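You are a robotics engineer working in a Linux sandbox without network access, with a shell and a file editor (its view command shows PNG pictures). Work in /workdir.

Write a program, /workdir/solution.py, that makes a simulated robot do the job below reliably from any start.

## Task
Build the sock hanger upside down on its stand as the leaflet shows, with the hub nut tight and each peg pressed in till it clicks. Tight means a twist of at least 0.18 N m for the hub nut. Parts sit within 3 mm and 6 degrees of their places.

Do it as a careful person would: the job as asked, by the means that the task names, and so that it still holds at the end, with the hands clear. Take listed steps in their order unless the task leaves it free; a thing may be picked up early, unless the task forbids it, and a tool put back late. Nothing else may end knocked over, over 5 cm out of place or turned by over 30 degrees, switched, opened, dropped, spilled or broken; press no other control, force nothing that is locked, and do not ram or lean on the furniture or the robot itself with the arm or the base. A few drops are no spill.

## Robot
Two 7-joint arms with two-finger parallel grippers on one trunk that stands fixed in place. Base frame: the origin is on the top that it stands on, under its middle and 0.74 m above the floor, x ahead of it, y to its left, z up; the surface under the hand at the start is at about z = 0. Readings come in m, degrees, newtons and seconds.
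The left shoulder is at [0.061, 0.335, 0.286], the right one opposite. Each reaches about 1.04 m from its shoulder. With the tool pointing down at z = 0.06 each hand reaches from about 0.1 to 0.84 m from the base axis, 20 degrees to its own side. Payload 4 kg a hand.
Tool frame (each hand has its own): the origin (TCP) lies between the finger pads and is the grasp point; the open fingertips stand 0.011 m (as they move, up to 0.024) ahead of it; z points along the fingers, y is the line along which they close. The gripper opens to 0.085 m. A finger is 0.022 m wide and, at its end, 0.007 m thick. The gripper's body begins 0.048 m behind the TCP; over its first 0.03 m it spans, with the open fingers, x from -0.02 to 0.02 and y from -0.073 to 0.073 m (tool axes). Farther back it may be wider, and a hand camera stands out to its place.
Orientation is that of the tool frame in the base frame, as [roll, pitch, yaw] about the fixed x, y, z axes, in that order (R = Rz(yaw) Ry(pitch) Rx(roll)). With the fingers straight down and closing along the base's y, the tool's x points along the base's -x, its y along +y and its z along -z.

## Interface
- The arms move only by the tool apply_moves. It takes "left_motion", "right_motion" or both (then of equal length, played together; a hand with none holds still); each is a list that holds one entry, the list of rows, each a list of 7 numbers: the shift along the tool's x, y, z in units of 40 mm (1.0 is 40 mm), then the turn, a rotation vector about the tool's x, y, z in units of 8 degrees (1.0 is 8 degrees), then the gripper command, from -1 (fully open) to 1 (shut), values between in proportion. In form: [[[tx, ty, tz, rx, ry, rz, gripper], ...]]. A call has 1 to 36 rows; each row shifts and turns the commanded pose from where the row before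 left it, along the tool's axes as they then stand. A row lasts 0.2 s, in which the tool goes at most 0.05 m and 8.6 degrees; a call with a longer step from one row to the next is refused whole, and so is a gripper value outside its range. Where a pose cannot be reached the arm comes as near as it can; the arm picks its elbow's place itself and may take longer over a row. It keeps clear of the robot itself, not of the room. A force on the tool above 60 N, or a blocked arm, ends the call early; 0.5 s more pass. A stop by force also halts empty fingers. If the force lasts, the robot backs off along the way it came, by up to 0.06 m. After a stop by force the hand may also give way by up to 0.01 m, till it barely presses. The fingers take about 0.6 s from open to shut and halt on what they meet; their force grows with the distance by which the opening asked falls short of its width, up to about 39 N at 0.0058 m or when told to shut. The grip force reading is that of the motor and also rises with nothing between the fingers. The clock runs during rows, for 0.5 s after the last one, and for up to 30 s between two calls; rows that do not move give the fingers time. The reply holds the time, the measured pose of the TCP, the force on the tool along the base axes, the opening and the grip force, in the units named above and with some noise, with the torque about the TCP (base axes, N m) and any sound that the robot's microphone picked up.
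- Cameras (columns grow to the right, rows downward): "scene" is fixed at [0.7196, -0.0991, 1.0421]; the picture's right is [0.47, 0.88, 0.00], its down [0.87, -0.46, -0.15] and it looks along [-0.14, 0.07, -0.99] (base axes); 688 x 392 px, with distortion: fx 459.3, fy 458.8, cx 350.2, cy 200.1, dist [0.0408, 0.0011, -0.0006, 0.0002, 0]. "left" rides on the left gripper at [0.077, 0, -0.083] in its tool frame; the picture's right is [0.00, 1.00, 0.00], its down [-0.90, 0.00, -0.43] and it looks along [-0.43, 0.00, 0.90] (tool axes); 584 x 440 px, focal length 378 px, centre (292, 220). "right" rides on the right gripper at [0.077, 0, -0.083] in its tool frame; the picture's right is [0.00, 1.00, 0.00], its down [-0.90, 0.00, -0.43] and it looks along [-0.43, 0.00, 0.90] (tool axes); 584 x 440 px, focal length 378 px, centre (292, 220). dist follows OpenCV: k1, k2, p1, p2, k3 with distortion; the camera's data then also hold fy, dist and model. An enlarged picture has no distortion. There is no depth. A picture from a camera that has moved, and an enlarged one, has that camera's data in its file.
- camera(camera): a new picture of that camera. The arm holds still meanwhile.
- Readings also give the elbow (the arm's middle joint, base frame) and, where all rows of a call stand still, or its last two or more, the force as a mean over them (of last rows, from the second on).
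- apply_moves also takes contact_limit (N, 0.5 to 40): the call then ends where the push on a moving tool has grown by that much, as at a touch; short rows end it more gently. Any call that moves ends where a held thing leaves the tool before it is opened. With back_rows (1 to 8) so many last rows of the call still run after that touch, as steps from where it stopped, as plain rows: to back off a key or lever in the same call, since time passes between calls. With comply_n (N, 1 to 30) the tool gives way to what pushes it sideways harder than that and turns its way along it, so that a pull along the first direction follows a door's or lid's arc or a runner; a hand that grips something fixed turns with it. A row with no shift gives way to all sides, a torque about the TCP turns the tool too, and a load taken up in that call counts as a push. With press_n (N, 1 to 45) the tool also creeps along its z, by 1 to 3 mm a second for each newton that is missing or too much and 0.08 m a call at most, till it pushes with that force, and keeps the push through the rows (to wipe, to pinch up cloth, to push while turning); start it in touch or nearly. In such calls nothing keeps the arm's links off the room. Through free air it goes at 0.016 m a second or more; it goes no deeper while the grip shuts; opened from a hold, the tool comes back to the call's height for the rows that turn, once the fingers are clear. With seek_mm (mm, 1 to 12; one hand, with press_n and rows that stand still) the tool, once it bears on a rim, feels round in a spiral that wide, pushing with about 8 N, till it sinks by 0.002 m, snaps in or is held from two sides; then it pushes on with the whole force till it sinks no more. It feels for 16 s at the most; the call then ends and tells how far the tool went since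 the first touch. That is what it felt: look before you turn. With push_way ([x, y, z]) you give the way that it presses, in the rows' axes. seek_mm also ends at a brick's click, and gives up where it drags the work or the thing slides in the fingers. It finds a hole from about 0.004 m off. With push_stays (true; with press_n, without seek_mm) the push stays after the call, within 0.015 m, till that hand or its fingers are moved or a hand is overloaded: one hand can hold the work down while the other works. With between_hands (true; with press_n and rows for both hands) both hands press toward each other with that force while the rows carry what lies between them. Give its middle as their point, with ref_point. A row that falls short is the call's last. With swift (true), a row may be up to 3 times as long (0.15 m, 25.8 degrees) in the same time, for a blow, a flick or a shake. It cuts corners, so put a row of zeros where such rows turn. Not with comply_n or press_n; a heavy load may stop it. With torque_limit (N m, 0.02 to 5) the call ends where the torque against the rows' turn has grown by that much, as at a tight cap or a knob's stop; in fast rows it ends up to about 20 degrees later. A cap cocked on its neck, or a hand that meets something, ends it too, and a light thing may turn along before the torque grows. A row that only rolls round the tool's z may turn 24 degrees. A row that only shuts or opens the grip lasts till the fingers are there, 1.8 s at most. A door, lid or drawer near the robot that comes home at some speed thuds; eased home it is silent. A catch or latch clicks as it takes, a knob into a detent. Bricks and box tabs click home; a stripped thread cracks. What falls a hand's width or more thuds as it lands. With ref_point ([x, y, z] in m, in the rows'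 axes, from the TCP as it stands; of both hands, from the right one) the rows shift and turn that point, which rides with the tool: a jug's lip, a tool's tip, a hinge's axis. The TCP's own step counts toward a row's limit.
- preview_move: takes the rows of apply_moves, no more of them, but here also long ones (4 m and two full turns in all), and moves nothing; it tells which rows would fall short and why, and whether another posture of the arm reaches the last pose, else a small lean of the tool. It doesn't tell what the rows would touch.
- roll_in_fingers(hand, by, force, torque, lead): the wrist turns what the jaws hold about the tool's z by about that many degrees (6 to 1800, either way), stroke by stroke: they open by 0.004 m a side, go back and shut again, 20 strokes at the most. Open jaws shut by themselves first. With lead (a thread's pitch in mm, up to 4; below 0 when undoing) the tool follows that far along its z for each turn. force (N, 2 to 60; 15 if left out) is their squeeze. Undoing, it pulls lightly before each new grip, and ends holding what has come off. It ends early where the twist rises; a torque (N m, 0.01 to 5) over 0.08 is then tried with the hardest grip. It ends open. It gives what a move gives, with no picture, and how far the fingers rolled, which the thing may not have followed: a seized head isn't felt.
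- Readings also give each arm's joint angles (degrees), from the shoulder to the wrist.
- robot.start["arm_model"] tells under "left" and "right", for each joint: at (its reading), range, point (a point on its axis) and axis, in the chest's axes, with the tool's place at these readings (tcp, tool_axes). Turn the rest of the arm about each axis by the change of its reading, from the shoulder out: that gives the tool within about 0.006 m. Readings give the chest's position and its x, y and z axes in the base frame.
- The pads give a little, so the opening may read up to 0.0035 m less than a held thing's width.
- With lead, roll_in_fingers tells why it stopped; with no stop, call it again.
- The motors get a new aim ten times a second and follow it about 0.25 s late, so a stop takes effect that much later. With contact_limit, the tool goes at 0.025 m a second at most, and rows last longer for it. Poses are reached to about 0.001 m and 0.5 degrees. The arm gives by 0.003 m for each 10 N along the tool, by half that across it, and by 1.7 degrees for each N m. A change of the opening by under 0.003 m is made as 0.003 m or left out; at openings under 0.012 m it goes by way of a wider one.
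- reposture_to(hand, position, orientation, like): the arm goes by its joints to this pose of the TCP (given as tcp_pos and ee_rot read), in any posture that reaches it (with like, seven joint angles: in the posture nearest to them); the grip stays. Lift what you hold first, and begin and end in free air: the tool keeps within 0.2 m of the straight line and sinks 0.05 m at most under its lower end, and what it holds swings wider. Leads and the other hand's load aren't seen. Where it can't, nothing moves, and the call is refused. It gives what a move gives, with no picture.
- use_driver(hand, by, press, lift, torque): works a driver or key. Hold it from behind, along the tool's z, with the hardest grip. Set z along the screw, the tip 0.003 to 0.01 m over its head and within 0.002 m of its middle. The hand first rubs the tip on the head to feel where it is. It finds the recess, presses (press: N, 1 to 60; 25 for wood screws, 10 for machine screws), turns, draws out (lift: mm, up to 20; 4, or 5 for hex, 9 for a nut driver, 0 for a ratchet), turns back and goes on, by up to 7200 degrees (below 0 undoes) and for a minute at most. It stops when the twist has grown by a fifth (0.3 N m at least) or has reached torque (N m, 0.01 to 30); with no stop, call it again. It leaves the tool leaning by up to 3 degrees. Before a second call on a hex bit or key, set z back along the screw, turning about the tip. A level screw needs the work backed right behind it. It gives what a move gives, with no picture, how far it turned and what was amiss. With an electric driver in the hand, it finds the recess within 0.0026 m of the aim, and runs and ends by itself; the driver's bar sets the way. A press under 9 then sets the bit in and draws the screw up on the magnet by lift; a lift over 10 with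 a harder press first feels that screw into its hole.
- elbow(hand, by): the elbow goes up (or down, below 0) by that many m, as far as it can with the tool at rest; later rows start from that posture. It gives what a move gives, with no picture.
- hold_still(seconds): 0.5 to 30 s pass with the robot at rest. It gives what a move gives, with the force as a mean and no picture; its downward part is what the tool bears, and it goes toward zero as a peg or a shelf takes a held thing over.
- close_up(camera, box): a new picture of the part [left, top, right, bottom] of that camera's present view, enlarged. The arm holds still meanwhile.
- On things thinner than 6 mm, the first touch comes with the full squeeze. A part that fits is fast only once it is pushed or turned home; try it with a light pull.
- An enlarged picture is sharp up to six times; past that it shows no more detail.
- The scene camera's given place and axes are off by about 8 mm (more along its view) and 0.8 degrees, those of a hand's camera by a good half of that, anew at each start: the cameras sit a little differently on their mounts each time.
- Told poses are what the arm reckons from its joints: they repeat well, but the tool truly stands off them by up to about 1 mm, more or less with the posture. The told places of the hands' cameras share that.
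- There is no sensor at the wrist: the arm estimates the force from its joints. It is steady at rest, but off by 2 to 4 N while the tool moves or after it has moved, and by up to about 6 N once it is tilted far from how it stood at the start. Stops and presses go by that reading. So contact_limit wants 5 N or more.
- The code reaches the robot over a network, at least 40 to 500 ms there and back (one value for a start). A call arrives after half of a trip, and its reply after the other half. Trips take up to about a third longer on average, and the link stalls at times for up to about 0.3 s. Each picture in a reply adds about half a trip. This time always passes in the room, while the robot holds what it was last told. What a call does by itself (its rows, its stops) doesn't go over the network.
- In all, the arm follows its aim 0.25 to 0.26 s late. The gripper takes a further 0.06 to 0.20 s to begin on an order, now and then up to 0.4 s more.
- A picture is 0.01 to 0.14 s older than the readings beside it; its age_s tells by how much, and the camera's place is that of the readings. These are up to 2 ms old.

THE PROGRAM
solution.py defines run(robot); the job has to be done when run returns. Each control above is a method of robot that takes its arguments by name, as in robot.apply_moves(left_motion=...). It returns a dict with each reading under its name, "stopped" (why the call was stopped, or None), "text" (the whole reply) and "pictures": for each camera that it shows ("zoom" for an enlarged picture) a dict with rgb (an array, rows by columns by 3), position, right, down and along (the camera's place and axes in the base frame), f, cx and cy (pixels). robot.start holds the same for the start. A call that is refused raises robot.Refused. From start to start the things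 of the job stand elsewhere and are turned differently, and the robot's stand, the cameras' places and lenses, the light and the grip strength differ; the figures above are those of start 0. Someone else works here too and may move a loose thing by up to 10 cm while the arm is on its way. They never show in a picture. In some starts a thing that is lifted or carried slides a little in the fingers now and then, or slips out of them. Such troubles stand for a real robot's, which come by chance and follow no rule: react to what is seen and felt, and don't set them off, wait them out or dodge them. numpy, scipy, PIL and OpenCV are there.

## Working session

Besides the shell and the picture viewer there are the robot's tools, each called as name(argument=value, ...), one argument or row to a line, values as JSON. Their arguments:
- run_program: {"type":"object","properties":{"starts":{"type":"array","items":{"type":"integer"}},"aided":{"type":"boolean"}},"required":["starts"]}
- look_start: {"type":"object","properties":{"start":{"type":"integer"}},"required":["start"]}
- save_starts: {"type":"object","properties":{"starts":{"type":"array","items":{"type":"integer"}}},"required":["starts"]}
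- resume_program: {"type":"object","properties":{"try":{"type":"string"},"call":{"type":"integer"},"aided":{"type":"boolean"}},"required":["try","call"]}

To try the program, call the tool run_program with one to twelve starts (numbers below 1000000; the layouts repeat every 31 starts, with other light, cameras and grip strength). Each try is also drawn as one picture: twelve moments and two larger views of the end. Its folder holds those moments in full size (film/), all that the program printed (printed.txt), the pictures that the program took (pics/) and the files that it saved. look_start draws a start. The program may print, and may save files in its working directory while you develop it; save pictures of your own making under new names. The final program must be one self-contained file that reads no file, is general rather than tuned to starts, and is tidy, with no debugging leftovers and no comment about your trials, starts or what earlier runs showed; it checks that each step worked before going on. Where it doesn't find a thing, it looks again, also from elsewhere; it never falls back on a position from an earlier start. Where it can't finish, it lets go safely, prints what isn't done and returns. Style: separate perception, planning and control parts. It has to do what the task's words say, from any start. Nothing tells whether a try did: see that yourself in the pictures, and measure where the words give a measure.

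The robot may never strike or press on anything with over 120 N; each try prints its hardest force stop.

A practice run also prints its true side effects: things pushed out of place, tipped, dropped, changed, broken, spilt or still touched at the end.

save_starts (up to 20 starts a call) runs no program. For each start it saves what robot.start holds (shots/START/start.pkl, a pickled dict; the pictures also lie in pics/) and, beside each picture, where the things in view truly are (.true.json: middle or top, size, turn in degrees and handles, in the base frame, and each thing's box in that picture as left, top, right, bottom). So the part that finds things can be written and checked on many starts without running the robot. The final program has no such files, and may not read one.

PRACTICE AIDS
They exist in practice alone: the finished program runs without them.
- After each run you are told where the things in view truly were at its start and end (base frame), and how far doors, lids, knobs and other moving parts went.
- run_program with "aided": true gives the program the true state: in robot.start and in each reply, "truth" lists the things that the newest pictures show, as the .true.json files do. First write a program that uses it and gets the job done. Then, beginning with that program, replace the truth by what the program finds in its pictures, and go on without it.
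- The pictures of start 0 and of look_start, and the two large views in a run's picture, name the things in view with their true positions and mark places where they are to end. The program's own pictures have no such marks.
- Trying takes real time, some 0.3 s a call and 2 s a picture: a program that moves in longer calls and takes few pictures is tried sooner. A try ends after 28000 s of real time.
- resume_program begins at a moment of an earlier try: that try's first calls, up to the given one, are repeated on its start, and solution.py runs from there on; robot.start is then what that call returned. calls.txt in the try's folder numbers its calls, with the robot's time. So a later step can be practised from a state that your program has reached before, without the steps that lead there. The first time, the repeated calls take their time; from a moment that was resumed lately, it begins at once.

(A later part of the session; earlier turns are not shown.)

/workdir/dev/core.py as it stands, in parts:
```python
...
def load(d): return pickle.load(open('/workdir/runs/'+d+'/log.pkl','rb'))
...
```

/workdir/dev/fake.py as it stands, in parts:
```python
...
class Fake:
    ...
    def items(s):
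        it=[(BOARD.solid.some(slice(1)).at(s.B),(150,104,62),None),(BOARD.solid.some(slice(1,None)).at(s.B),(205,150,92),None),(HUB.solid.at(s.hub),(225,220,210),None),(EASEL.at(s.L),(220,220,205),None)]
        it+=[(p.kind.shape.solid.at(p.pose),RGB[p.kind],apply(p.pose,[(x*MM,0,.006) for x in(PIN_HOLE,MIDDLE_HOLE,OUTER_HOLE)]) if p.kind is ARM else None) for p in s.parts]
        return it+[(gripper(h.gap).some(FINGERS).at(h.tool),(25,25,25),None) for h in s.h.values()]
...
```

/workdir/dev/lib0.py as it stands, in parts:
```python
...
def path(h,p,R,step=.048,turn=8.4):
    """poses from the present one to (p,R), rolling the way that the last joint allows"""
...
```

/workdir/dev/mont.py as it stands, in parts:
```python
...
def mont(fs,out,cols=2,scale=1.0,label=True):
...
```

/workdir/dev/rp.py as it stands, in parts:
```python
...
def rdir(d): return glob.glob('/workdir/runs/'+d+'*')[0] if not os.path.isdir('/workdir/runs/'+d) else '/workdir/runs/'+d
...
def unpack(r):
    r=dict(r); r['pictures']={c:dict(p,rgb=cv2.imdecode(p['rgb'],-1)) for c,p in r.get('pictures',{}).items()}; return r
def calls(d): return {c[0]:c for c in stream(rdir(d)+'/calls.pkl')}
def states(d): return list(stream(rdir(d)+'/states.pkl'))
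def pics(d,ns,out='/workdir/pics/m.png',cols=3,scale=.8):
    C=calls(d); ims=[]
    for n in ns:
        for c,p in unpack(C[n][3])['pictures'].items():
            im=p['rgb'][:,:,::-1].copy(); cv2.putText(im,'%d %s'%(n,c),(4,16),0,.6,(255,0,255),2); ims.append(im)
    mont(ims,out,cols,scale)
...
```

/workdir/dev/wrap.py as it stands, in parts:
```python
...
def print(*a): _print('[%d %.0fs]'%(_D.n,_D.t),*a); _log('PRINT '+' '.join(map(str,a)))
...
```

run_program(
  starts=[0,2,4,11],
)

```text
start 0: the program ran to its end; ended at 1079 s after 698 calls; force stops 0; side effects: none; picture: runs/012_start0/film.png
truly, at the start (base frame, m): hanger arm middle [0.545, -0.253, 0.018], turned 148.0 degrees; hanger arm middle [0.696, -0.295, 0.006], turned 90.0 degrees; hanger arm middle [0.518, -0.334, 0.018], turned 3.0 degrees; hanger arm middle [0.393, -0.223, 0.018], turned 177.0 degrees; swivel peg middle [0.36, 0.069, 0.019], turned -81.0 degrees; swivel peg middle [0.66, -0.051, 0.019], turned 19.0 degrees; swivel peg middle [0.645, 0.133, 0.019], turned -51.0 degrees; swivel peg middle [0.432, -0.066, 0.019], turned 123.0 degrees; swivel peg middle [0.529, -0.036, 0.019], turned 40.0 degrees; swivel peg middle [0.519, 0.234, 0.019], turned 173.0 degrees; swivel peg middle [0.555, 0.194, 0.019], turned -135.0 degrees; swivel peg middle [0.371, 0.168, 0.019], turned 178.0 degrees; hub nut middle [0.658, -0.16, 0.023], turned -112.0 degrees; hanger hub middle [0.505, -0.11, 0.055], turned 135.0 degrees; hanger work board middle [0.505, -0.11, 0.038], turned 90.0 degrees; sock hanger leaflet middle [0.176, -0.018, 0.133], turned 91.0 degrees
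truly, at the end (base frame, m): hanger arm middle [0.454, -0.06, 0.082], turned 135.0 degrees; hanger arm middle [0.554, -0.059, 0.082], turned 45.0 degrees; hanger arm middle [0.454, -0.161, 0.082], turned -134.0 degrees; hanger arm middle [0.555, -0.16, 0.082], turned -44.0 degrees; swivel peg middle [0.457, -0.063, 0.113], turned -45.0 degrees; swivel peg middle [0.589, -0.193, 0.113], turned 135.0 degrees; swivel peg middle [0.553, -0.157, 0.113], turned 137.0 degrees; swivel peg middle [0.434, -0.065, 0.019], turned 124.0 degrees; swivel peg middle [0.456, -0.159, 0.113], turned -133.0 degrees; swivel peg middle [0.421, -0.026, 0.113], turned 135.0 degrees; swivel peg middle [0.552, -0.062, 0.113], turned 46.0 degrees; swivel peg middle [0.422, -0.194, 0.113], turned 46.0 degrees; hub nut middle [0.504, -0.11, 0.098], turned -147.0 degrees; hanger hub middle [0.504, -0.11, 0.055], turned 135.0 degrees
[30 56s] Trying again: the red peg had to be drawn clear first.
[72 108s] Fitted arm 1 of 4.
[92 136s] Fitted arm 2 of 4.
[108 155s] Fitted arm 3 of 4.
[127 178s] Fitted arm 4 of 4.
[147 250s] Fitted hub nut 1 of 1.
[165 370s] The hub nut is tight.
[189 402s] Trying again: the yellow peg has slid too far to be passed over.
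[226 459s] Fitted yellow peg 1 of 4.
[259 504s] Fitted yellow peg 2 of 4.
[288 542s] Fitted yellow peg 3 of 4.
[327 593s] Fitted yellow peg 4 of 4.
[358 635s] Fitted red peg 1 of 4.
[389 678s] Fitted red peg 2 of 4.
[420 724s] Fitted red peg 3 of 4.
[423 727s] Trying again: the right hand finds no grasp on the red peg.
[428 743s] Trying again: the left hand finds no grasp on the red peg.
[432 758s] Trying again: the right hand finds no grasp on the red peg.
[461 800s] Trying again: no loose red peg was found.
[490 834s] Trying again: no loose red peg was found.
[519 869s] Trying again: no loose red peg was found.
[548 902s] Trying again: no loose red peg was found.
[577 934s] Trying again: no loose red peg was found.
[607 970s] Trying again: no loose red peg was found.
[637 1004s] Trying again: no loose red peg was found.
[667 1040s] Trying again: no loose red peg was found.
[697 1076s] Trying again: no loose red peg was found.
[697 1076s] Stopped because no loose red peg was found.
[698 1079s] Not done: fit 1 x red peg, press yellow peg 4 in till it clicks.
calls 698, t 1079, cpu 101

start 2: the program ran to its end; ended at 898 s after 465 calls; force stops 0; side effects: none; picture: runs/012_start2/film.png
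truly, at the start (base frame, m): hanger arm middle [0.691, -0.117, 0.018], turned 112.0 degrees; hanger arm middle [0.6, -0.071, 0.018], turned 51.0 degrees; hanger arm middle [0.714, 0.003, 0.018], turned -13.0 degrees; hanger arm middle [0.615, -0.181, 0.018], turned 163.0 degrees; swivel peg middle [0.269, 0.016, 0.019], turned -43.0 degrees; swivel peg middle [0.373, 0.305, 0.019], turned -139.0 degrees; swivel peg middle [0.427, 0.03, 0.019], turned -32.0 degrees; swivel peg middle [0.364, 0.062, 0.019], turned -151.0 degrees; swivel peg middle [0.523, 0.135, 0.019], turned -12.0 degrees; swivel peg middle [0.307, 0.205, 0.019], turned -178.0 degrees; swivel peg middle [0.437, 0.133, 0.019], turned -3.0 degrees; swivel peg middle [0.154, 0.052, 0.007], turned 72.0 degrees; hub nut middle [0.608, 0.103, 0.023], turned 146.0 degrees; sock hanger leaflet middle [0.351, -0.282, 0.133], turned 128.0 degrees; hanger hub middle [0.506, -0.003, 0.055], turned -180.0 degrees; hanger work board middle [0.506, -0.003, 0.038], turned 135.0 degrees
truly, at the end (base frame, m): hanger arm middle [0.505, -0.075, 0.082], turned -89.0 degrees; hanger arm middle [0.576, -0.004, 0.082], turned 0.0 degrees; hanger arm middle [0.503, 0.068, 0.082], turned 93.0 degrees; hanger arm middle [0.434, -0.004, 0.082], turned -180.0 degrees; swivel peg middle [0.503, 0.065, 0.113], turned 93.0 degrees; swivel peg middle [0.501, 0.115, 0.113], turned 92.0 degrees; swivel peg middle [0.439, -0.004, 0.113], turned -179.0 degrees; swivel peg middle [0.624, -0.004, 0.113], turned 179.0 degrees; swivel peg middle [0.505, -0.071, 0.113], turned 90.0 degrees; swivel peg middle [0.506, -0.122, 0.113], turned -89.0 degrees; swivel peg middle [0.574, -0.004, 0.113], turned 179.0 degrees; swivel peg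 middle [0.388, -0.004, 0.113], turned -180.0 degrees; hub nut middle [0.505, -0.004, 0.098], turned 69.0 degrees; sock hanger leaflet middle [0.351, -0.282, 0.133], turned 128.0 degrees
[44 81s] Trying again: the yellow peg has moved.
[83 138s] Fitted arm 1 of 4.
[101 164s] Fitted arm 2 of 4.
[120 198s] Fitted arm 3 of 4.
[128 213s] Trying again: the arm is not where it was seen.
[148 246s] Fitted arm 4 of 4.
[169 322s] Fitted hub nut 1 of 1.
[189 451s] The hub nut is tight.
[229 519s] Fitted yellow peg 1 of 4.
[259 566s] Fitted yellow peg 2 of 4.
[294 621s] Fitted yellow peg 3 of 4.
[324 671s] Fitted yellow peg 4 of 4.
[354 721s] Fitted red peg 1 of 4.
[387 775s] Fitted red peg 2 of 4.
[419 829s] Fitted red peg 3 of 4.
[460 891s] Fitted red peg 4 of 4.
[465 898s] The sock hanger is built.
calls 465, t 898, cpu 53

start 4: the program ran to its end; ended at 1050 s after 547 calls; force stops 0; side effects: none; picture: runs/012_start4/film.png
truly, at the start (base frame, m): hanger arm middle [0.551, -0.165, 0.018], turned 96.0 degrees; hanger arm middle [0.645, -0.255, 0.018], turned 88.0 degrees; hanger arm middle [0.474, -0.262, 0.018], turned -103.0 degrees; hanger arm middle [0.358, -0.144, 0.018], turned -98.0 degrees; swivel peg middle [0.621, 0.067, 0.019], turned -129.0 degrees; swivel peg middle [0.51, 0.125, 0.019], turned -156.0 degrees; swivel peg middle [0.681, 0.285, 0.016], turned -1.0 degrees; swivel peg middle [0.391, 0.142, 0.019], turned -168.0 degrees; swivel peg middle [0.567, 0.274, 0.019], turned 176.0 degrees; swivel peg middle [0.348, 0.24, 0.019], turned 64.0 degrees; swivel peg middle [0.408, -0.037, 0.019], turned -75.0 degrees; swivel peg middle [0.42, 0.307, 0.019], turned -54.0 degrees; hub nut middle [0.679, -0.124, 0.02], turned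 34.0 degrees; hanger hub middle [0.505, -0.01, 0.055], turned 135.0 degrees; sock hanger leaflet middle [0.177, -0.013, 0.133], turned 93.0 degrees; hanger work board middle [0.505, -0.01, 0.038], turned 90.0 degrees
truly, at the end (base frame, m): hanger arm middle [0.457, 0.044, 0.082], turned 132.0 degrees; hanger arm middle [0.557, 0.038, 0.082], turned 43.0 degrees; hanger arm middle [0.451, -0.059, 0.082], turned -137.0 degrees; hanger arm middle [0.553, -0.062, 0.082], turned -46.0 degrees; swivel peg middle [0.552, -0.06, 0.113], turned 134.0 degrees; swivel peg middle [0.585, -0.096, 0.113], turned 134.0 degrees; swivel peg middle [0.456, -0.054, 0.113], turned -137.0 degrees; swivel peg middle [0.426, 0.078, 0.113], turned 132.0 degrees; swivel peg middle [0.554, 0.035, 0.113], turned 44.0 degrees; swivel peg middle [0.417, -0.09, 0.112], turned -138.0 degrees; swivel peg middle [0.46, 0.039, 0.113], turned 132.0 degrees; swivel peg middle [0.591, 0.071, 0.113], turned 42.0 degrees; hub nut middle [0.504, -0.01, 0.098], turned -47.0 degrees
[45 79s] Trying again: the hub was not made out.
[77 125s] Fitted arm 1 of 4.
[97 155s] Fitted arm 2 of 4.
[108 174s] Trying again: the arm slipped out of the right hand.
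[128 204s] Fitted arm 3 of 4.
[148 234s] Fitted arm 4 of 4.
[160 252s] Trying again: the hub nut needs another grip.
[185 333s] Fitted hub nut 1 of 1.
[204 468s] The hub nut is tight.
[226 497s] Trying again: the yellow peg slipped out of the right hand.
[257 552s] Fitted yellow peg 1 of 4.
[288 606s] Fitted yellow peg 2 of 4.
[310 645s] Trying again: the yellow peg slipped out of the right hand.
[339 696s] Fitted yellow peg 3 of 4.
[373 757s] Trying again: the arms were not made out.
[374 765s] Trying again: the yellow peg slipped out of the right hand.
[405 816s] Fitted yellow peg 4 of 4.
[437 872s] Fitted red peg 1 of 4.
[470 925s] Fitted red peg 2 of 4.
[510 989s] Fitted red peg 3 of 4.
[542 1042s] Fitted red peg 4 of 4.
[547 1050s] The sock hanger is built.
calls 547, t 1050, cpu 61

start 11: the program ran to its end; ended at 982 s after 532 calls; force stops 0; side effects: none; picture: runs/012_start11/film.png
truly, at the start (base frame, m): hanger arm middle [0.585, -0.164, 0.018], turned -117.0 degrees; hanger arm middle [0.589, -0.317, 0.018], turned -99.0 degrees; hanger arm middle [0.5, -0.138, 0.018], turned -66.0 degrees; hanger arm middle [0.375, -0.284, 0.018], turned -148.0 degrees; swivel peg middle [0.427, 0.039, 0.019], turned -39.0 degrees; swivel peg middle [0.627, 0.284, 0.019], turned -13.0 degrees; swivel peg middle [0.475, 0.126, 0.019], turned -128.0 degrees; swivel peg middle [0.63, 0.321, 0.019], turned 52.0 degrees; swivel peg middle [0.407, 0.149, 0.019], turned 9.0 degrees; swivel peg middle [0.446, 0.288, 0.019], turned 135.0 degrees; swivel peg middle [0.453, 0.075, 0.019], turned -44.0 degrees; swivel peg middle [0.477, 0.312, 0.019], turned -15.0 degrees; hub nut middle [0.632, 0.102, 0.023], turned 146.0 degrees; sock hanger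 leaflet middle [0.218, -0.006, 0.133], turned 90.0 degrees; hanger hub middle [0.505, -0.01, 0.055], turned 135.0 degrees; hanger work board middle [0.505, -0.01, 0.038], turned 90.0 degrees
truly, at the end (base frame, m): hanger arm middle [0.455, 0.041, 0.082], turned 135.0 degrees; hanger arm middle [0.453, -0.06, 0.082], turned -136.0 degrees; hanger arm middle [0.556, 0.04, 0.082], turned 44.0 degrees; hanger arm middle [0.556, -0.061, 0.082], turned -44.0 degrees; swivel peg middle [0.458, 0.038, 0.113], turned -45.0 degrees; swivel peg middle [0.423, 0.073, 0.113], turned -46.0 degrees; swivel peg middle [0.456, -0.058, 0.113], turned -136.0 degrees; swivel peg middle [0.59, 0.072, 0.113], turned 43.0 degrees; swivel peg middle [0.553, -0.058, 0.113], turned 135.0 degrees; swivel peg middle [0.589, -0.093, 0.113], turned 136.0 degrees; swivel peg middle [0.554, 0.037, 0.113], turned -135.0 degrees; swivel peg middle [0.42, -0.093, 0.113], turned -136.0 degrees; hub nut middle [0.505, -0.011, 0.098], turned 26.0 degrees
[43 88s] Trying again: the yellow peg had to be drawn clear first.
[59 114s] Trying again: the arm has moved.
[78 139s] Fitted arm 1 of 4.
[95 164s] Trying again: the arm does not lie true on its pin.
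[114 187s] Fitted arm 2 of 4.
[132 209s] Fitted arm 3 of 4.
[135 213s] Trying again: the right hand finds no grasp on the arm.
[144 229s] Trying again: the arm needs another grip.
[167 264s] Fitted arm 4 of 4.
[191 348s] Fitted hub nut 1 of 1.
[209 471s] The hub nut is tight.
[231 501s] Trying again: the yellow peg needs another grip.
[266 563s] Fitted yellow peg 1 of 4.
[296 609s] Fitted yellow peg 2 of 4.
[330 669s] Fitted yellow peg 3 of 4.
[369 725s] Fitted yellow peg 4 of 4.
[379 741s] Trying again: the red peg needs another grip.
[412 803s] Fitted red peg 1 of 4.
[440 847s] Fitted red peg 2 of 4.
[474 899s] Fitted red peg 3 of 4.
[517 962s] Fitted red peg 4 of 4.
[532 982s] Not done: press yellow peg 4 in till it clicks, press red peg 4 in till it clicks.
calls 532, t 982, cpu 61
```

```bash
cd /workdir; dev/ts 012_start0 289 327 | sed -n '/line_up/,$p' | cut -c1-150; dev/ts 012_start11 345 369 | sed -n '/line_up/,$p' | cut -c1-150
```

```text
306 line_up (right, 3)
307 # R mv12 <551.5 -61.3 182.0 y45.2 t0> g12.1 F[0, 1, -1] 
308 fit_load -> (Load(yellow peg [-0.6, 0.3, 37.4, 3.3, 0.2, 179.9] w12), 0.7186)
308 fit_pose -> (<554.7 -59.5 81.2 y45.6 t0>, 0.9532)
308 line_up -> <553.4 -60.5 148.9 y45.5 t2>
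308 press_peg (right, 3, <553.4 -60.5 148.9 y45.5 t2>)
308 find_hole (right, <553.4 -60.5 148.9 y45.5 t2>, <552.2 -62.1 111.6 y45.6 t0>)
309 # R mv2 <553.0 -60.4 165.0 y45.3 t2> g12.1 F[0, 1, 0] 
310 # R mv2 cl=6 <553.1 -60.4 148.9 y45.2 t2> g12.1 F[0, 2, 1] TOUCH
310 feel -> 0.009069
311 # R mv8 press_n=36 <555.6 -59.4 148.2 y45.3 t2> g12.1 F[-7, -2, 35] 
312 # R mv1 <554.8 -59.3 148.4 y45.3 t2> g12.1 F[1, 1, 6] 
313 # R mv1 <554.2 -59.7 148.4 y45.4 t2> g12.1 F[2, 2, 2] 
313 press -> False
314 # R mv8 press_n=44 <556.0 -58.1 142.5 y45.4 t1> g12.1 F[-6, -1, 38] 
315 # R mv1 <555.8 -58.3 142.6 y45.4 t1> g12.1 F[2, 4, 7] 
316 # R mv1 <555.6 -58.4 142.6 y45.4 t1> g12.1 F[4, 4, 2] 
316 press -> False
317 fit_pose -> (<554.8 -59.1 81.2 y45.9 t0>, 0.9821)
317 fit_pose -> (<552.5 -61.8 108.8 y45.7 t0>, 0.7416)
317 fit_pose -> (<552.3 -61.7 115.2 y43.9 t0>, 0.5968)
317 fit_pose -> (<552.3 -61.8 120.8 y44.5 t0>, 0.5618)
317 peg_height -> -0.002842
318 # R mv1 <555.5 -58.6 142.4 y45.4 t1> g25.7 
319 # R mv2 <552.1 -62.0 184.1 y45.5 t3> g25.7 F[1, 2, 0] 
320 # R mv2 <553.2 -60.2 185.7 y45.5 t2> g25.7 F[0, 2, 0] 
321 fit_pose -> (<554.9 -59.2 81.2 y45.8 t0>, 0.9715)
321 fit_pose -> (<552.4 -61.7 112.3 y43.8 t0>, 0.7739)
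321 fit_pose -> (<552.5 -61.7 112.7 y44.3 t0>, 0.7651)
321 fit_pose -> (<552.5 -61.9 121.6 y45.2 t0>, 0.5605)
321 peg_height -> 0.0006291
321 push_on_peg (right, <552.4 -61.8 111.6 y45.8 t0>)
322 # R mv2 <552.0 -61.3 196.7 y45.5 t0> g0.0 F[0, 2, 0] 
323 # R mv2 cl=6 <552.3 -61.9 170.5 y45.5 t0> g0.0 F[0, 1, 1] TOUCH
323 feel -> 0.003919
324 # R mv8 press_n=44 <557.1 -58.9 170.9 y45.4 t1> g0.0 F[-4, -2, 42] 
325 # R mv1 <555.5 -60.3 170.8 y45.4 t1> g0.0 F[2, 1, 8] 
326 # R mv1 <553.7 -61.2 171.2 y45.5 t0> g0.0 F[1, 1, 3] 
326 press -> False
327 # R mv2 <552.3 -61.8 196.3 y45.5 t1> g0.0 F[2, 2, 0] 
327 push_on_peg -> False
327 press_peg -> True
327 PRINT Fitted yellow peg 4 of 4.
327 fit (red peg, 0)
348 line_up (left, 3)
349 # L mv16 <552.9 38.4 180.8 y44.3 t1> g12.1 F[1, 1, 1] 
350 # L mv2 <551.2 37.5 178.5 y44.3 t0> g12.1 F[2, 1, 0] 
351 fit_load -> (Load(yellow peg [0.0, 0.4, 34.1, 0.0, 0.5, 0.1] w12), 0.7377)
351 fit_pose -> (<555.6 39.7 81.2 y44.7 t0>, 0.9194)
351 line_up -> <553.0 37.6 145.7 y44.8 t0>
351 press_peg (left, 3, <553.0 37.6 145.7 y44.8 t0>)
351 find_hole (left, <553.0 37.6 145.7 y44.8 t0>, <553.1 37.1 111.6 y44.7 t0>)
352 # L mv2 <553.0 37.5 161.6 y44.8 t1> g12.1 F[0, 3, 1] 
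353 # L mv2 cl=6 <553.2 37.9 147.2 y44.9 t0> g12.1 F[0, 1, 2] TOUCH
353 feel -> 0.0106
354 # L mv8 press_n=36 <554.1 36.7 147.1 y44.9 t1> g12.1 F[-9, 8, 36] 
355 # L mv1 <554.0 37.0 147.2 y44.8 t1> g12.1 F[-1, 0, 8] 
356 # L mv1 <553.9 37.0 147.2 y44.8 t1> g12.1 F[2, 0, 2] 
356 press -> False
357 # L mv8 press_n=44 <554.1 36.6 146.9 y44.9 t1> g12.1 F[-10, 5, 44] 
358 # L mv1 <553.7 37.3 147.1 y44.9 t0> g12.1 F[-3, 2, 11] 
359 # L mv1 <553.7 37.4 147.1 y44.8 t0> g12.1 F[-1, 1, 4] 
359 press -> False
360 fit_pose -> (<556.2 39.7 81.2 y44.7 t0>, 0.7132)
360 fit_pose -> (<553.7 37.1 113.2 y44.6 t0>, 0.6781)
360 fit_pose -> (<553.8 37.1 113.4 y44.5 t0>, 0.6877)
360 fit_pose -> (<553.7 37.1 119.4 y44.0 t0>, 0.5458)
360 peg_height -> 0.001808
361 # L mv1 <553.6 37.5 146.8 y44.8 t0> g25.7 F[0, 1, 0] 
362 # L mv2 <552.8 37.2 184.1 y44.9 t1> g25.7 F[2, 4, -1] 
363 fit_pose -> (<556.0 39.5 81.2 y45.1 t0>, 0.8239)
363 fit_pose -> (<553.4 37.0 112.5 y45.4 t0>, 0.7815)
363 fit_pose -> (<553.6 37.1 113.4 y45.6 t0>, 0.8167)
363 fit_pose -> (<553.4 37.0 121.8 y45.1 t0>, 0.5674)
363 peg_height -> 0.001765
363 push_on_peg (left, <553.4 37.0 111.6 y45.1 t0>)
364 # L mv2 <553.1 37.3 195.9 y44.8 t0> g0.0 F[0, 2, -2] 
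365 # L mv2 cl=6 <553.3 37.1 170.0 y44.8 t0> g0.0 F[0, 1, 2] TOUCH
365 feel -> 0.003445
366 # L mv8 press_n=44 <559.2 33.4 170.2 y44.8 t2> g0.0 F[-3, 4, 46] 
367 # L mv1 <555.0 36.2 170.2 y44.8 t0> g0.0 F[-1, 4, 12] 
368 # L mv1 <554.1 37.0 170.0 y44.8 t0> g0.0 F[0, 2, 3] 
368 press -> False
369 # L mv2 <553.2 37.3 195.7 y44.8 t0> g0.0 F[2, 2, 1] 
369 push_on_peg -> False
369 press_peg -> True
369 PRINT Fitted yellow peg 4 of 4.
369 fit (red peg, 0)
369 inspect (left, red<626.2 284.7 17.9 y168.1 t87> s0.85)
```

View /workdir/runs/012_start2/film.png

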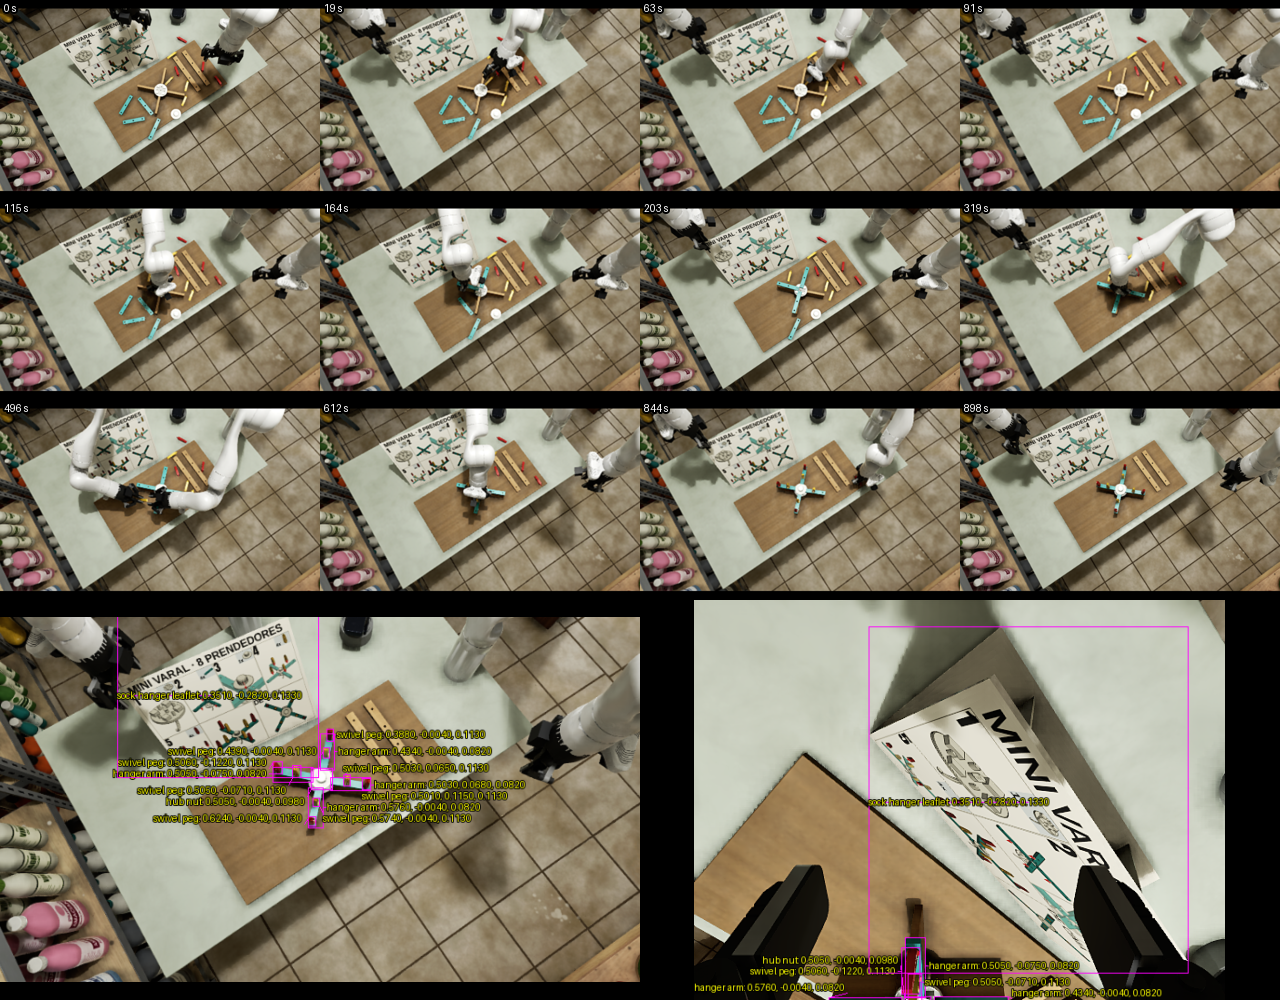

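```bash
cd /workdir/dev; cat > /tmp/a.py <<'EOF'
import sys; sys.path.insert(0,'/workdir/dev')
from rp import *
for d,ns in (('012_start0',(310,311,314)),('012_start11',(353,354))):
    C=calls(d)
    for n in ns:
        r=C[n][3]; print(d,n,'|'.join(l for l in r['text'].split('\n') if not l.startswith(('left','right','chest')))[:400])
EOF
python /tmp/a.py; cd ..; for s in 0 2 4 11; do echo == $s; awk '/find_hole \(/{printf "\n%s:",$1; p=1} p&&/feel ->/{printf " f%.1f",$5*1000-9.1} p&&/heard=/{match($0,/heard=[a-z, ]*/); printf " [%s@%s]",substr($0,RSTART+6,RLENGTH-6),($0~/press_n/?"press":"other")} p&&/press ->/{printf " %s",$5} p&&/peg_height/{printf " h%.1f",$5*1000} /press_peg ->/{p=0}' runs/012_start$s/trace.txt; echo; done
```

```text
012_start0 310 t: 573.8|stopped in row 1 (right hand): the force on the tool changed by as much as was asked; the commanded pose now lies on the row's line, as far along as the tool got
012_start0 311 t: 575.9
012_start0 314 t: 579.6
012_start11 353 t: 704.9|stopped in row 1 (left hand): the force on the tool changed by as much as was asked; the commanded pose now lies on the row's line, as far along as the tool got
012_start11 354 t: 707.2
== 0

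217: f6.5 [snap@press] True h-2.8
249: f7.8 [snap@press] True h-0.7
279: f7.1 [snap@press] True h0.2
308: f-0.0 False False h-2.8 h0.6 f-5.2 False
349: f6.3 [snap@press] True h-0.6
381: f5.7 [snap@press] True h-1.1
410: f6.3 [snap@press] True h-2.2
== 2

222: f4.0 [snap@press] True h-3.9
250: f6.0 [snap@press] True h0.5
280: f8.5 f7.3 [snap@press] True h0.1
315: f5.2 [snap@press] True h1.7
345: f4.2 [snap@press] True h-1.3
377: f3.9 [snap@press] True h2.5
408: f6.0 [snap@press] True h-2.5
441: f6.3 [snap@press] True h3.5 f-5.9 False
== 4

248: f4.9 [snap@press] True h2.5
277: f6.5 False [snap@press] True h2.5
330: f4.9 [snap@press] True h-3.9
360: f-0.6 False False h8.9
396: f7.1 [snap@press] True h-0.0
427: f4.0 [snap@press] True h1.7
458: f8.9 f7.3 [snap@press] True h-0.0
501: f6.0 [snap@press] True h1.5
531: f5.6 [snap@press] True h-3.2
== 11

257: f9.4 f7.5 [snap@press] True h-1.5
287: f7.6 [snap@press] True h-0.7
319: f8.5 f8.4 [snap@press] True h0.1
351: f1.5 False False h1.8 h1.8 f-5.7 False
404: f7.6 [snap@press] True h-1.4
432: f8.2 [snap@press] True h0.8
462: f8.8 f6.9 [snap@press] True h0.3
496: f1.0 False False h-1.1 h0.4 f-6.0 False
```

```bash
cd /workdir; for s in 0 2 4 11; do echo == $s; awk '/find_hole \(/{p=1; k=0} p&&/contact_limit/&&k<1{k++; print prev; print} {if($0~/# [LR] mv/)prev=$0} /press_peg ->/{p=0}' runs/012_start$s/trace.txt | sed 's/  */ /g; s/q2=.*//; s/contact_limit=6//' | awk 'NR%2{a=$9" "$10" "$11; z=$9; next}{print $1,$6,$7,$8,$9,$10,$11,$12,$13,$14,$15,"from z",z}' ; done; grep -h "fit_load" runs/012_start{0,11}/trace.txt | awk '$1==308||$1==351||$1==496||$1==495||$1==279||$1==319||$1==462' | sed 's/  */ /g'
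```

```text
== 0
220 +1.4s <458.7 -63.5 150.6 y-45.1 t0> g12.1 F[2, 0, -1] from z 160.5
253 +1.4s <456.0 -158.1 152.3 y-133.6 t1> g12.1 F[1, 2, 2] from z 161.3
282 +1.4s <552.1 -157.8 154.1 y136.1 t1> g12.1 F[1, 1, -1] from z 163.5
310 +1.7s <553.1 -60.4 148.9 y45.2 t2> g12.1 F[0, 2, 1] from z 165.0
352 +1.4s <420.4 -25.7 152.0 y134.8 t1> g12.1 F[0, 1, -2] from z 161.8
384 +1.4s <423.1 -192.9 151.6 y46.0 t0> g12.1 F[1, 1, -1] from z 162.2
414 +1.4s <589.1 -192.3 153.0 y-44.5 t0> g12.1 F[1, 0, 0] from z 163.2
== 2
224 +1.7s <436.8 -1.7 150.7 y-0.3 t2> g11.9 F[-2, 0, -2] from z 163.0
254 +1.7s <503.3 -72.7 150.2 y-90.7 t1> g11.9 F[1, 0, -2] from z 161.0
283 +1.6s <569.8 -5.1 156.6 y-1.1 t15> g11.9 F[0, 2, 0] from z 164.2
318 +1.7s <503.7 63.5 150.9 y-87.8 t0> g11.9 F[-1, 0, -4] from z 162.2
349 +1.7s <389.6 -1.6 149.8 y-0.3 t1> g11.9 F[-2, 2, -1] from z 161.5
380 +1.8s <505.6 -116.6 158.7 y91.0 t2> g11.9 F[-1, 1, 0] from z 170.4
412 +1.7s <622.6 -4.1 150.9 y-0.5 t1> g11.9 F[2, 0, -1] from z 161.7
445 +1.7s <500.0 113.3 151.3 y-88.0 t1> g11.9 F[0, 0, -2] from z 160.2
== 4
251 +1.8s <458.3 39.8 154.7 y-47.0 t1> g12.1 F[1, 0, 0] from z 166.4
281 +1.7s <446.4 -64.4 158.6 y44.7 t12> g12.1 F[1, 1, 0] from z 168.1
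332 +1.8s <551.4 -58.0 149.0 y-44.7 t2> g12.1 F[2, 1, 0] from z 159.8
364 +1.9s <546.2 32.6 157.8 y44.6 t26> g12.1 F[0, 0, 2] from z 173.9
399 +1.6s <552.9 35.8 154.7 y45.2 t6> g12.1 F[0, 1, -1] from z 163.5
430 +1.7s <420.8 76.7 158.8 y-46.2 t1> g12.1 F[1, -1, 0] from z 170.9
460 +1.6s <419.6 -95.3 157.4 y44.6 t2> g12.1 F[1, 2, 4] from z 164.2
504 +1.7s <582.7 -94.2 153.4 y133.9 t1> g12.1 F[0, -1, 0] from z 163.2
535 +1.8s <590.1 72.4 153.3 y42.1 t1> g12.1 F[1, 0, 1] from z 163.5
== 11
259 +1.4s <459.7 39.7 152.4 y-45.4 t1> g12.1 F[0, -1, 3] from z 159.0
291 +1.6s <455.2 -58.0 154.5 y44.9 t1> g12.1 F[1, -1, -2] from z 163.0
322 +1.6s <554.6 -60.4 154.0 y136.0 t2> g12.1 F[-2, -1, 2] from z 161.5
353 +1.8s <553.2 37.9 147.2 y44.9 t0> g12.1 F[0, 1, 2] from z 161.6
407 +1.5s <422.1 73.3 149.3 y-45.1 t1> g12.1 F[1, 1, 0] from z 157.5
435 +1.5s <420.6 -92.8 157.4 y45.0 t1> g12.1 F[-1, -1, 2] from z 165.4
464 +1.5s <587.7 -89.5 159.0 y136.3 t1> g12.1 F[0, -2, 0] from z 166.3
498 +1.7s <587.3 74.5 145.6 y43.8 t1> g12.1 F[0, -1, 1] from z 161.1
279 532.5 fit_load -> (Load(yellow peg [0.6, 0.0, 35.4, -2.1, -0.3, -179.9] w12), 0.696)
308 570.9 fit_load -> (Load(yellow peg [-0.6, 0.3, 37.4, 3.3, 0.2, 179.9] w12), 0.7186)
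319 655.9 fit_load -> (Load(yellow peg [1.9, -0.1, 34.1, -4.0, -0.3, 179.4] w12), 0.7668)
351 701.6 fit_load -> (Load(yellow peg [0.0, 0.4, 34.1, 0.0, 0.5, 0.1] w12), 0.7377)
462 884.6 fit_load -> (Load(red peg [-2.9, -0.4, 38.6, -1.2, -0.8, 179.7] w12), 0.7426)
496 936.0 fit_load -> (Load(red peg [0.2, 0.3, 32.9, 0.6, -0.7, 179.5] w12), 0.7512)
```

```bash
cd /workdir; for s in 0 11; do grep -n "inspect\|locate\|plan_grasp\|lay_arm\|put_aside\|PRINT\|hand_over\|fit_load" runs/012_start$s/trace.txt | sed 's/^[0-9]*://; s/  */ /g' | awk -v a=$([ $s = 0 ] && echo 108 || echo 132) -v b=$([ $s = 0 ] && echo 127 || echo 167) '$1>=a&&$1<=b' | cut -c1-150; echo; done; dev/tr 012_start0 108 135 | grep "close_up\|camera" | cut -c1-40 | tr '\n' ' '; echo;  dev/tr 012_start11 132 175 | grep "close_up\|camera" | cut -c1-40 | tr '\n' ' '
```

```text
108 154.7 lay_arm -> True
108 154.7 PRINT Fitted arm 3 of 4.
108 154.7 inspect (right, arm<696.1 -290.5 17.9 y90.4 t0> s0.81)
111 156.7 locate -> arm<696.2 -293.6 6.1 y90.6 t5> s0.96
111 156.7 inspect -> arm<696.2 -293.6 6.1 y90.6 t5> s0.96
111 156.7 plan_grasp -> Grasp(<697.9 -293.7 29.1 y-89.4 t5> o29 w20 c4.2)
120 170.7 fit_load -> (Load(arm [-1.0, -0.2, 24.0, 0.6, 179.7, 0.0] w20), 0.7769)
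120 170.7 lay_arm (right, 3, <558.0 -63.7 105.2 y-139.0 t0>)
127 177.6 lay_arm -> True
127 177.6 PRINT Fitted arm 4 of 4.

132 209.4 lay_arm -> True
132 209.4 PRINT Fitted arm 3 of 4.
132 209.4 inspect (right, arm<449.8 -56.9 80.9 y-138.9 t0> s0.21)
135 212.9 locate -> arm<447.0 -60.1 70.0 y-139.4 t0> s1.00
135 212.9 locate -> arm<403.5 -62.8 18.4 y54.0 t3> s1.00
135 212.9 locate -> yellow peg<424.5 38.0 19.3 y131.7 t84> s0.92
135 212.9 inspect -> arm<447.0 -60.1 70.0 y-139.4 t0> s1.00
135 212.9 plan_grasp -> None
135 212.9 PRINT Trying again: the right hand finds no grasp on the arm.
135 212.9 inspect (right, arm<403.5 -62.8 18.4 y54.0 t3> s1.00)
138 217.8 locate -> arm<443.6 -65.5 69.1 y-137.5 t4> s0.95
138 217.8 locate -> yellow peg<424.1 38.4 18.1 y132.2 t86> s0.96
138 217.8 locate -> arm<402.6 -62.7 17.4 y53.8 t1> s0.97
138 217.8 inspect -> arm<402.6 -62.7 17.4 y53.8 t1> s0.97
138 217.8 plan_grasp -> Grasp(<368.2 -110.2 38.4 y53.7 t14> o34 w20 c13.4)
144 228.6 hand_over (right, left)
144 228.6 PRINT Trying again: the arm needs another grip.
144 228.6 put_aside (right)
144 228.6 plan_put_aside -> <563.1 -231.3 37.3 y45.0 t14>
148 237.0 inspect (right, arm<604.6 -189.7 17.8 y45.1 t0> s1.00)
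151 238.7 locate -> arm<605.0 -189.7 17.5 y45.0 t1> s1.00
151 238.7 inspect -> arm<605.0 -189.7 17.5 y45.0 t1> s1.00
151 238.7 plan_grasp -> Grasp(<605.2 -189.6 38.5 y-135.0 t1> o34 w20 c1.5)
161 256.4 fit_load -> (Load(arm [0.7, -0.2, 20.9, 0.1, 179.7, 0.2] w20), 0.8491)
161 256.4 lay_arm (right, 3, <559.8 36.8 101.9 y-140.0 t0>)
167 264.1 lay_arm -> True
167 264.1 PRINT Fitted arm 4 of 4.

108 154.7 # close_up right box=(0, 0, 58 110 156.7 # camera right 111 156.7 # close_up right box=(126, 48, 113 162.7 # close_up right box=(69, 53,  120 170.7 # close_up right box=(0, 0, 58 127 177.6 # close_up right box=(21, 0, 5 129 181.9 # camera right 131 184.0 # camera right 132 184.0 # close_up right box=(156, 72, 134 186.4 # close_up right box=(168, 135 
132 209.4 # close_up right box=(1, 0, 58 134 212.9 # camera right 135 212.9 # close_up right box=(127, 52, 137 217.8 # camera right 138 217.8 # close_up right box=(127, 52, 140 223.3 # close_up right box=(17, 0, 5 150 238.7 # camera right 151 238.7 # close_up right box=(126, 54, 153 245.2 # close_up right box=(68, 55,  161 256.4 # close_up right box=(0, 0, 58 167 264.1 # close_up right box=(3, 0, 58 169 268.8 # camera right 173 276.4 # camera left 174 276.4 # close_up left box=(156, 78,  
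```

```bash
cd /workdir/dev; cat > /tmp/a.py <<'EOF'
import sys; sys.path.insert(0,'/workdir/dev')
from rp import *
ims=[]
for d,ns in (('012_start0',(111,113,129)),('012_start11',(151,153,169))):
    C=calls(d)
    for n in ns:
        for c,p in unpack(C[n][3])['pictures'].items():
            im=p['rgb'][:,:,::-1].copy(); cv2.putText(im,'%s %d'%(d[4:],n),(4,16),0,.6,(255,0,255),2); ims.append(im)
mont(ims,'/workdir/pics/m.png',3,1.0)
EOF
python /tmp/a.py
```

```text
(no output)
```

View /workdir/pics/m.png

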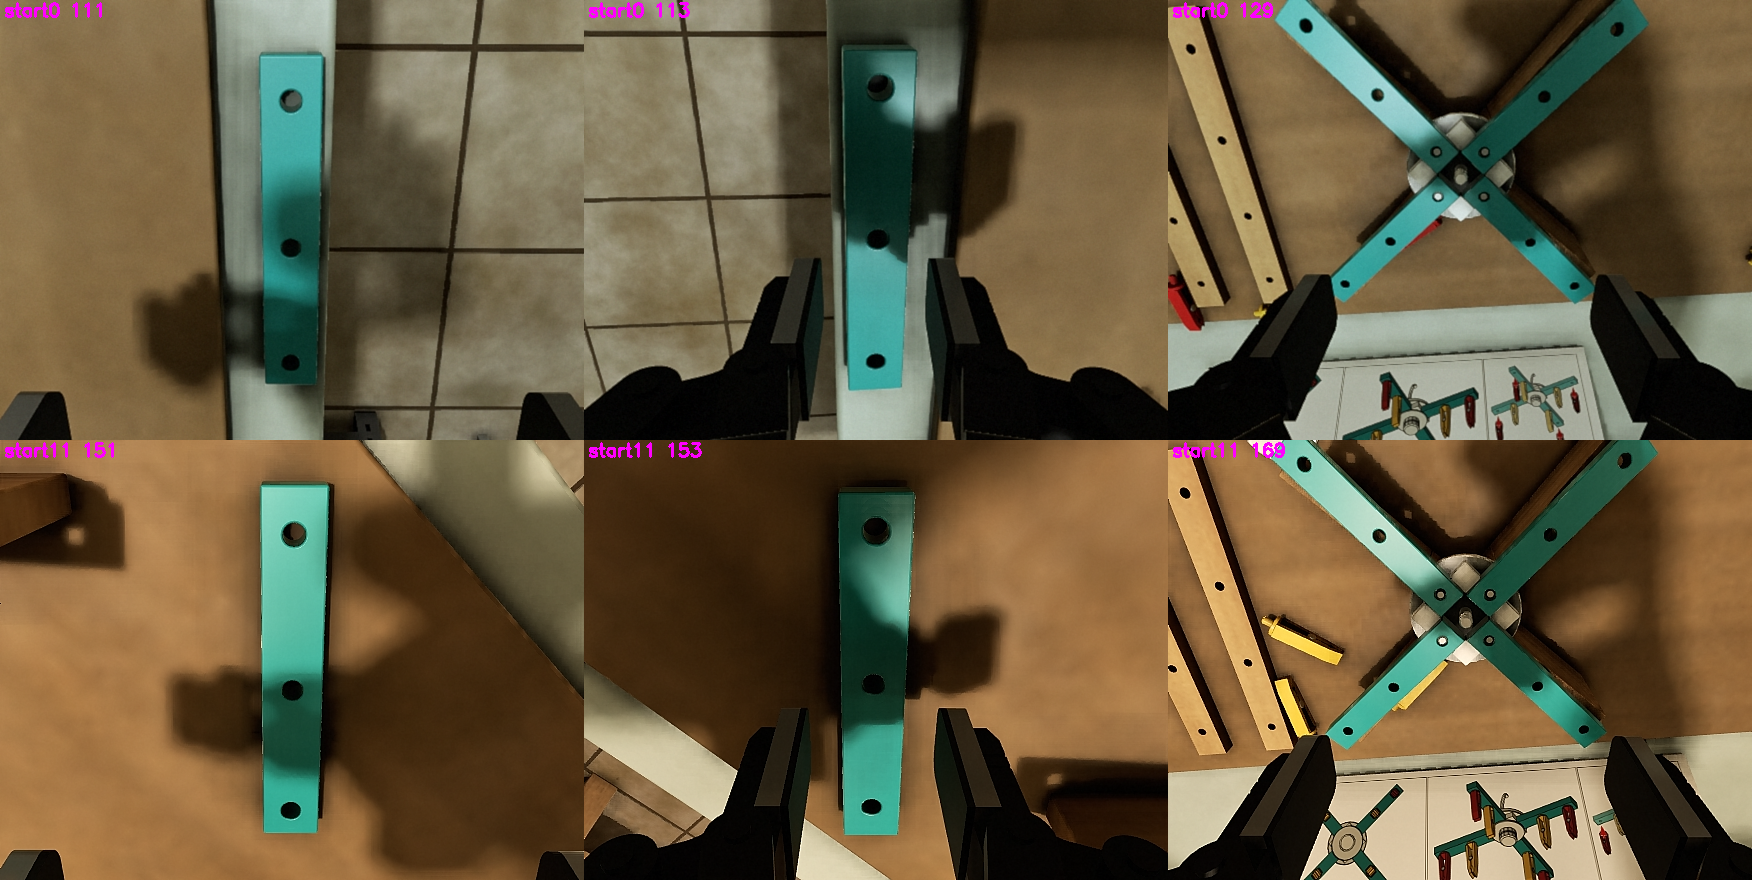

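```bash
cd /workdir/dev; python - <<'EOF'
import json
for i in (0,):
    T=json.load(open('/workdir/shots/%d/pics/000_scene.true.json'%i))
    for t in T['things']:
        if 'arm' in t['name']: print(t)
    print([k for k in T])
import glob
for f in sorted(glob.glob('/workdir/shots/*/pics/000_scene.true.json')):
    for t in json.load(open(f))['things']:
        if 'arm' in t['name'] and (abs(t['centre'][2]-.018)>.001 or len(t)>len(T['things'][0])): print(f.split('/')[3],t)
EOF
ls /workdir/shots /workdir/runs/012_start0 | tr '\n' ' '; for s in 0 11; do grep "close_up" -A3 /workdir/runs/012_start$s/trace.txt | grep -B1 "fit_pose -> \|fit_load" >/dev/null; awk '/approach \(.*arm</{p=1} p&&/close_up/{printf "%s ",$1; p=0}' /workdir/runs/012_start$s/trace.txt; echo; done
```

```text
{'name': 'hanger arm', 'centre': [0.545, -0.253, 0.018], 'size': [0.121, 0.02, 0.012], 'yaw': 148.0, 'tilt': 0, 'foot_top_z': [0.012, 0.024], 'box': [248, 209, 264, 264]}
{'name': 'hanger arm', 'centre': [0.696, -0.295, 0.006], 'size': [0.121, 0.02, 0.012], 'yaw': 90.0, 'tilt': 180, 'foot_top_z': [0.0, 0.012], 'box': [243, 288, 296, 323]}
{'name': 'hanger arm', 'centre': [0.518, -0.334, 0.018], 'size': [0.121, 0.02, 0.012], 'yaw': 3.0, 'tilt': 0, 'foot_top_z': [0.012, 0.024], 'box': [201, 217, 235, 269]}
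{'name': 'hanger arm', 'centre': [0.393, -0.223, 0.018], 'size': [0.121, 0.02, 0.012], 'yaw': 177.0, 'tilt': 0, 'foot_top_z': [0.012, 0.024], 'box': [224, 147, 254, 198]}
['time_s', 'things']
0 {'name': 'hanger arm', 'centre': [0.696, -0.295, 0.006], 'size': [0.121, 0.02, 0.012], 'yaw': 90.0, 'tilt': 180, 'foot_top_z': [0.0, 0.012], 'box': [243, 288, 296, 323]}
/workdir/runs/012_start0: calls.pkl calls.txt film film.png pics printed.txt solution.py states.pkl trace.txt  /workdir/shots: 0 1 10 11 2 3 4 5 6 7 8 9 60 77 97 113 
59 64 83 100 119 140 153 
```

```bash
cd /workdir/dev; cat > /tmp/a.py <<'EOF'
import sys; sys.path.insert(0,'/workdir/dev')
from rp import *
import re
ims=[]
for d,ns in (('012_start0',(60,77,97,113)),('012_start11',(64,83,119,153))):
    C=calls(d); L=open(rdir(d)+'/trace.txt').read().split('\n')
    for n in ns:
        p=unpack(C[n][3])['pictures']['zoom']; im=p['rgb'][:,:,::-1]
        m=(im[...,1].astype(int)>im[...,2]*1.3+5)&(im[...,0].astype(int)>im[...,2]*1.2)
        k,lab,st,_=cv2.connectedComponentsWithStats(m.astype(np.uint8)); j=lab[130,292] or 1+st[1:,4].argmax()
        x,y,w,h,_=st[j]; cx=x+w//2
        c=im[20:420,max(cx-55,0):cx+55]; c=(255*(c/255.)**.7).astype(np.uint8)
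        c=cv2.resize(c,(220,800),interpolation=cv2.INTER_CUBIC); cv2.putText(c,'%s %d'%(d[4:],n),(4,16),0,.6,(255,0,255),2); ims.append(c)
cv2.imwrite('/workdir/pics/m.png',np.hstack(ims))
EOF
python /tmp/a.py
```

```text
(no output)
```

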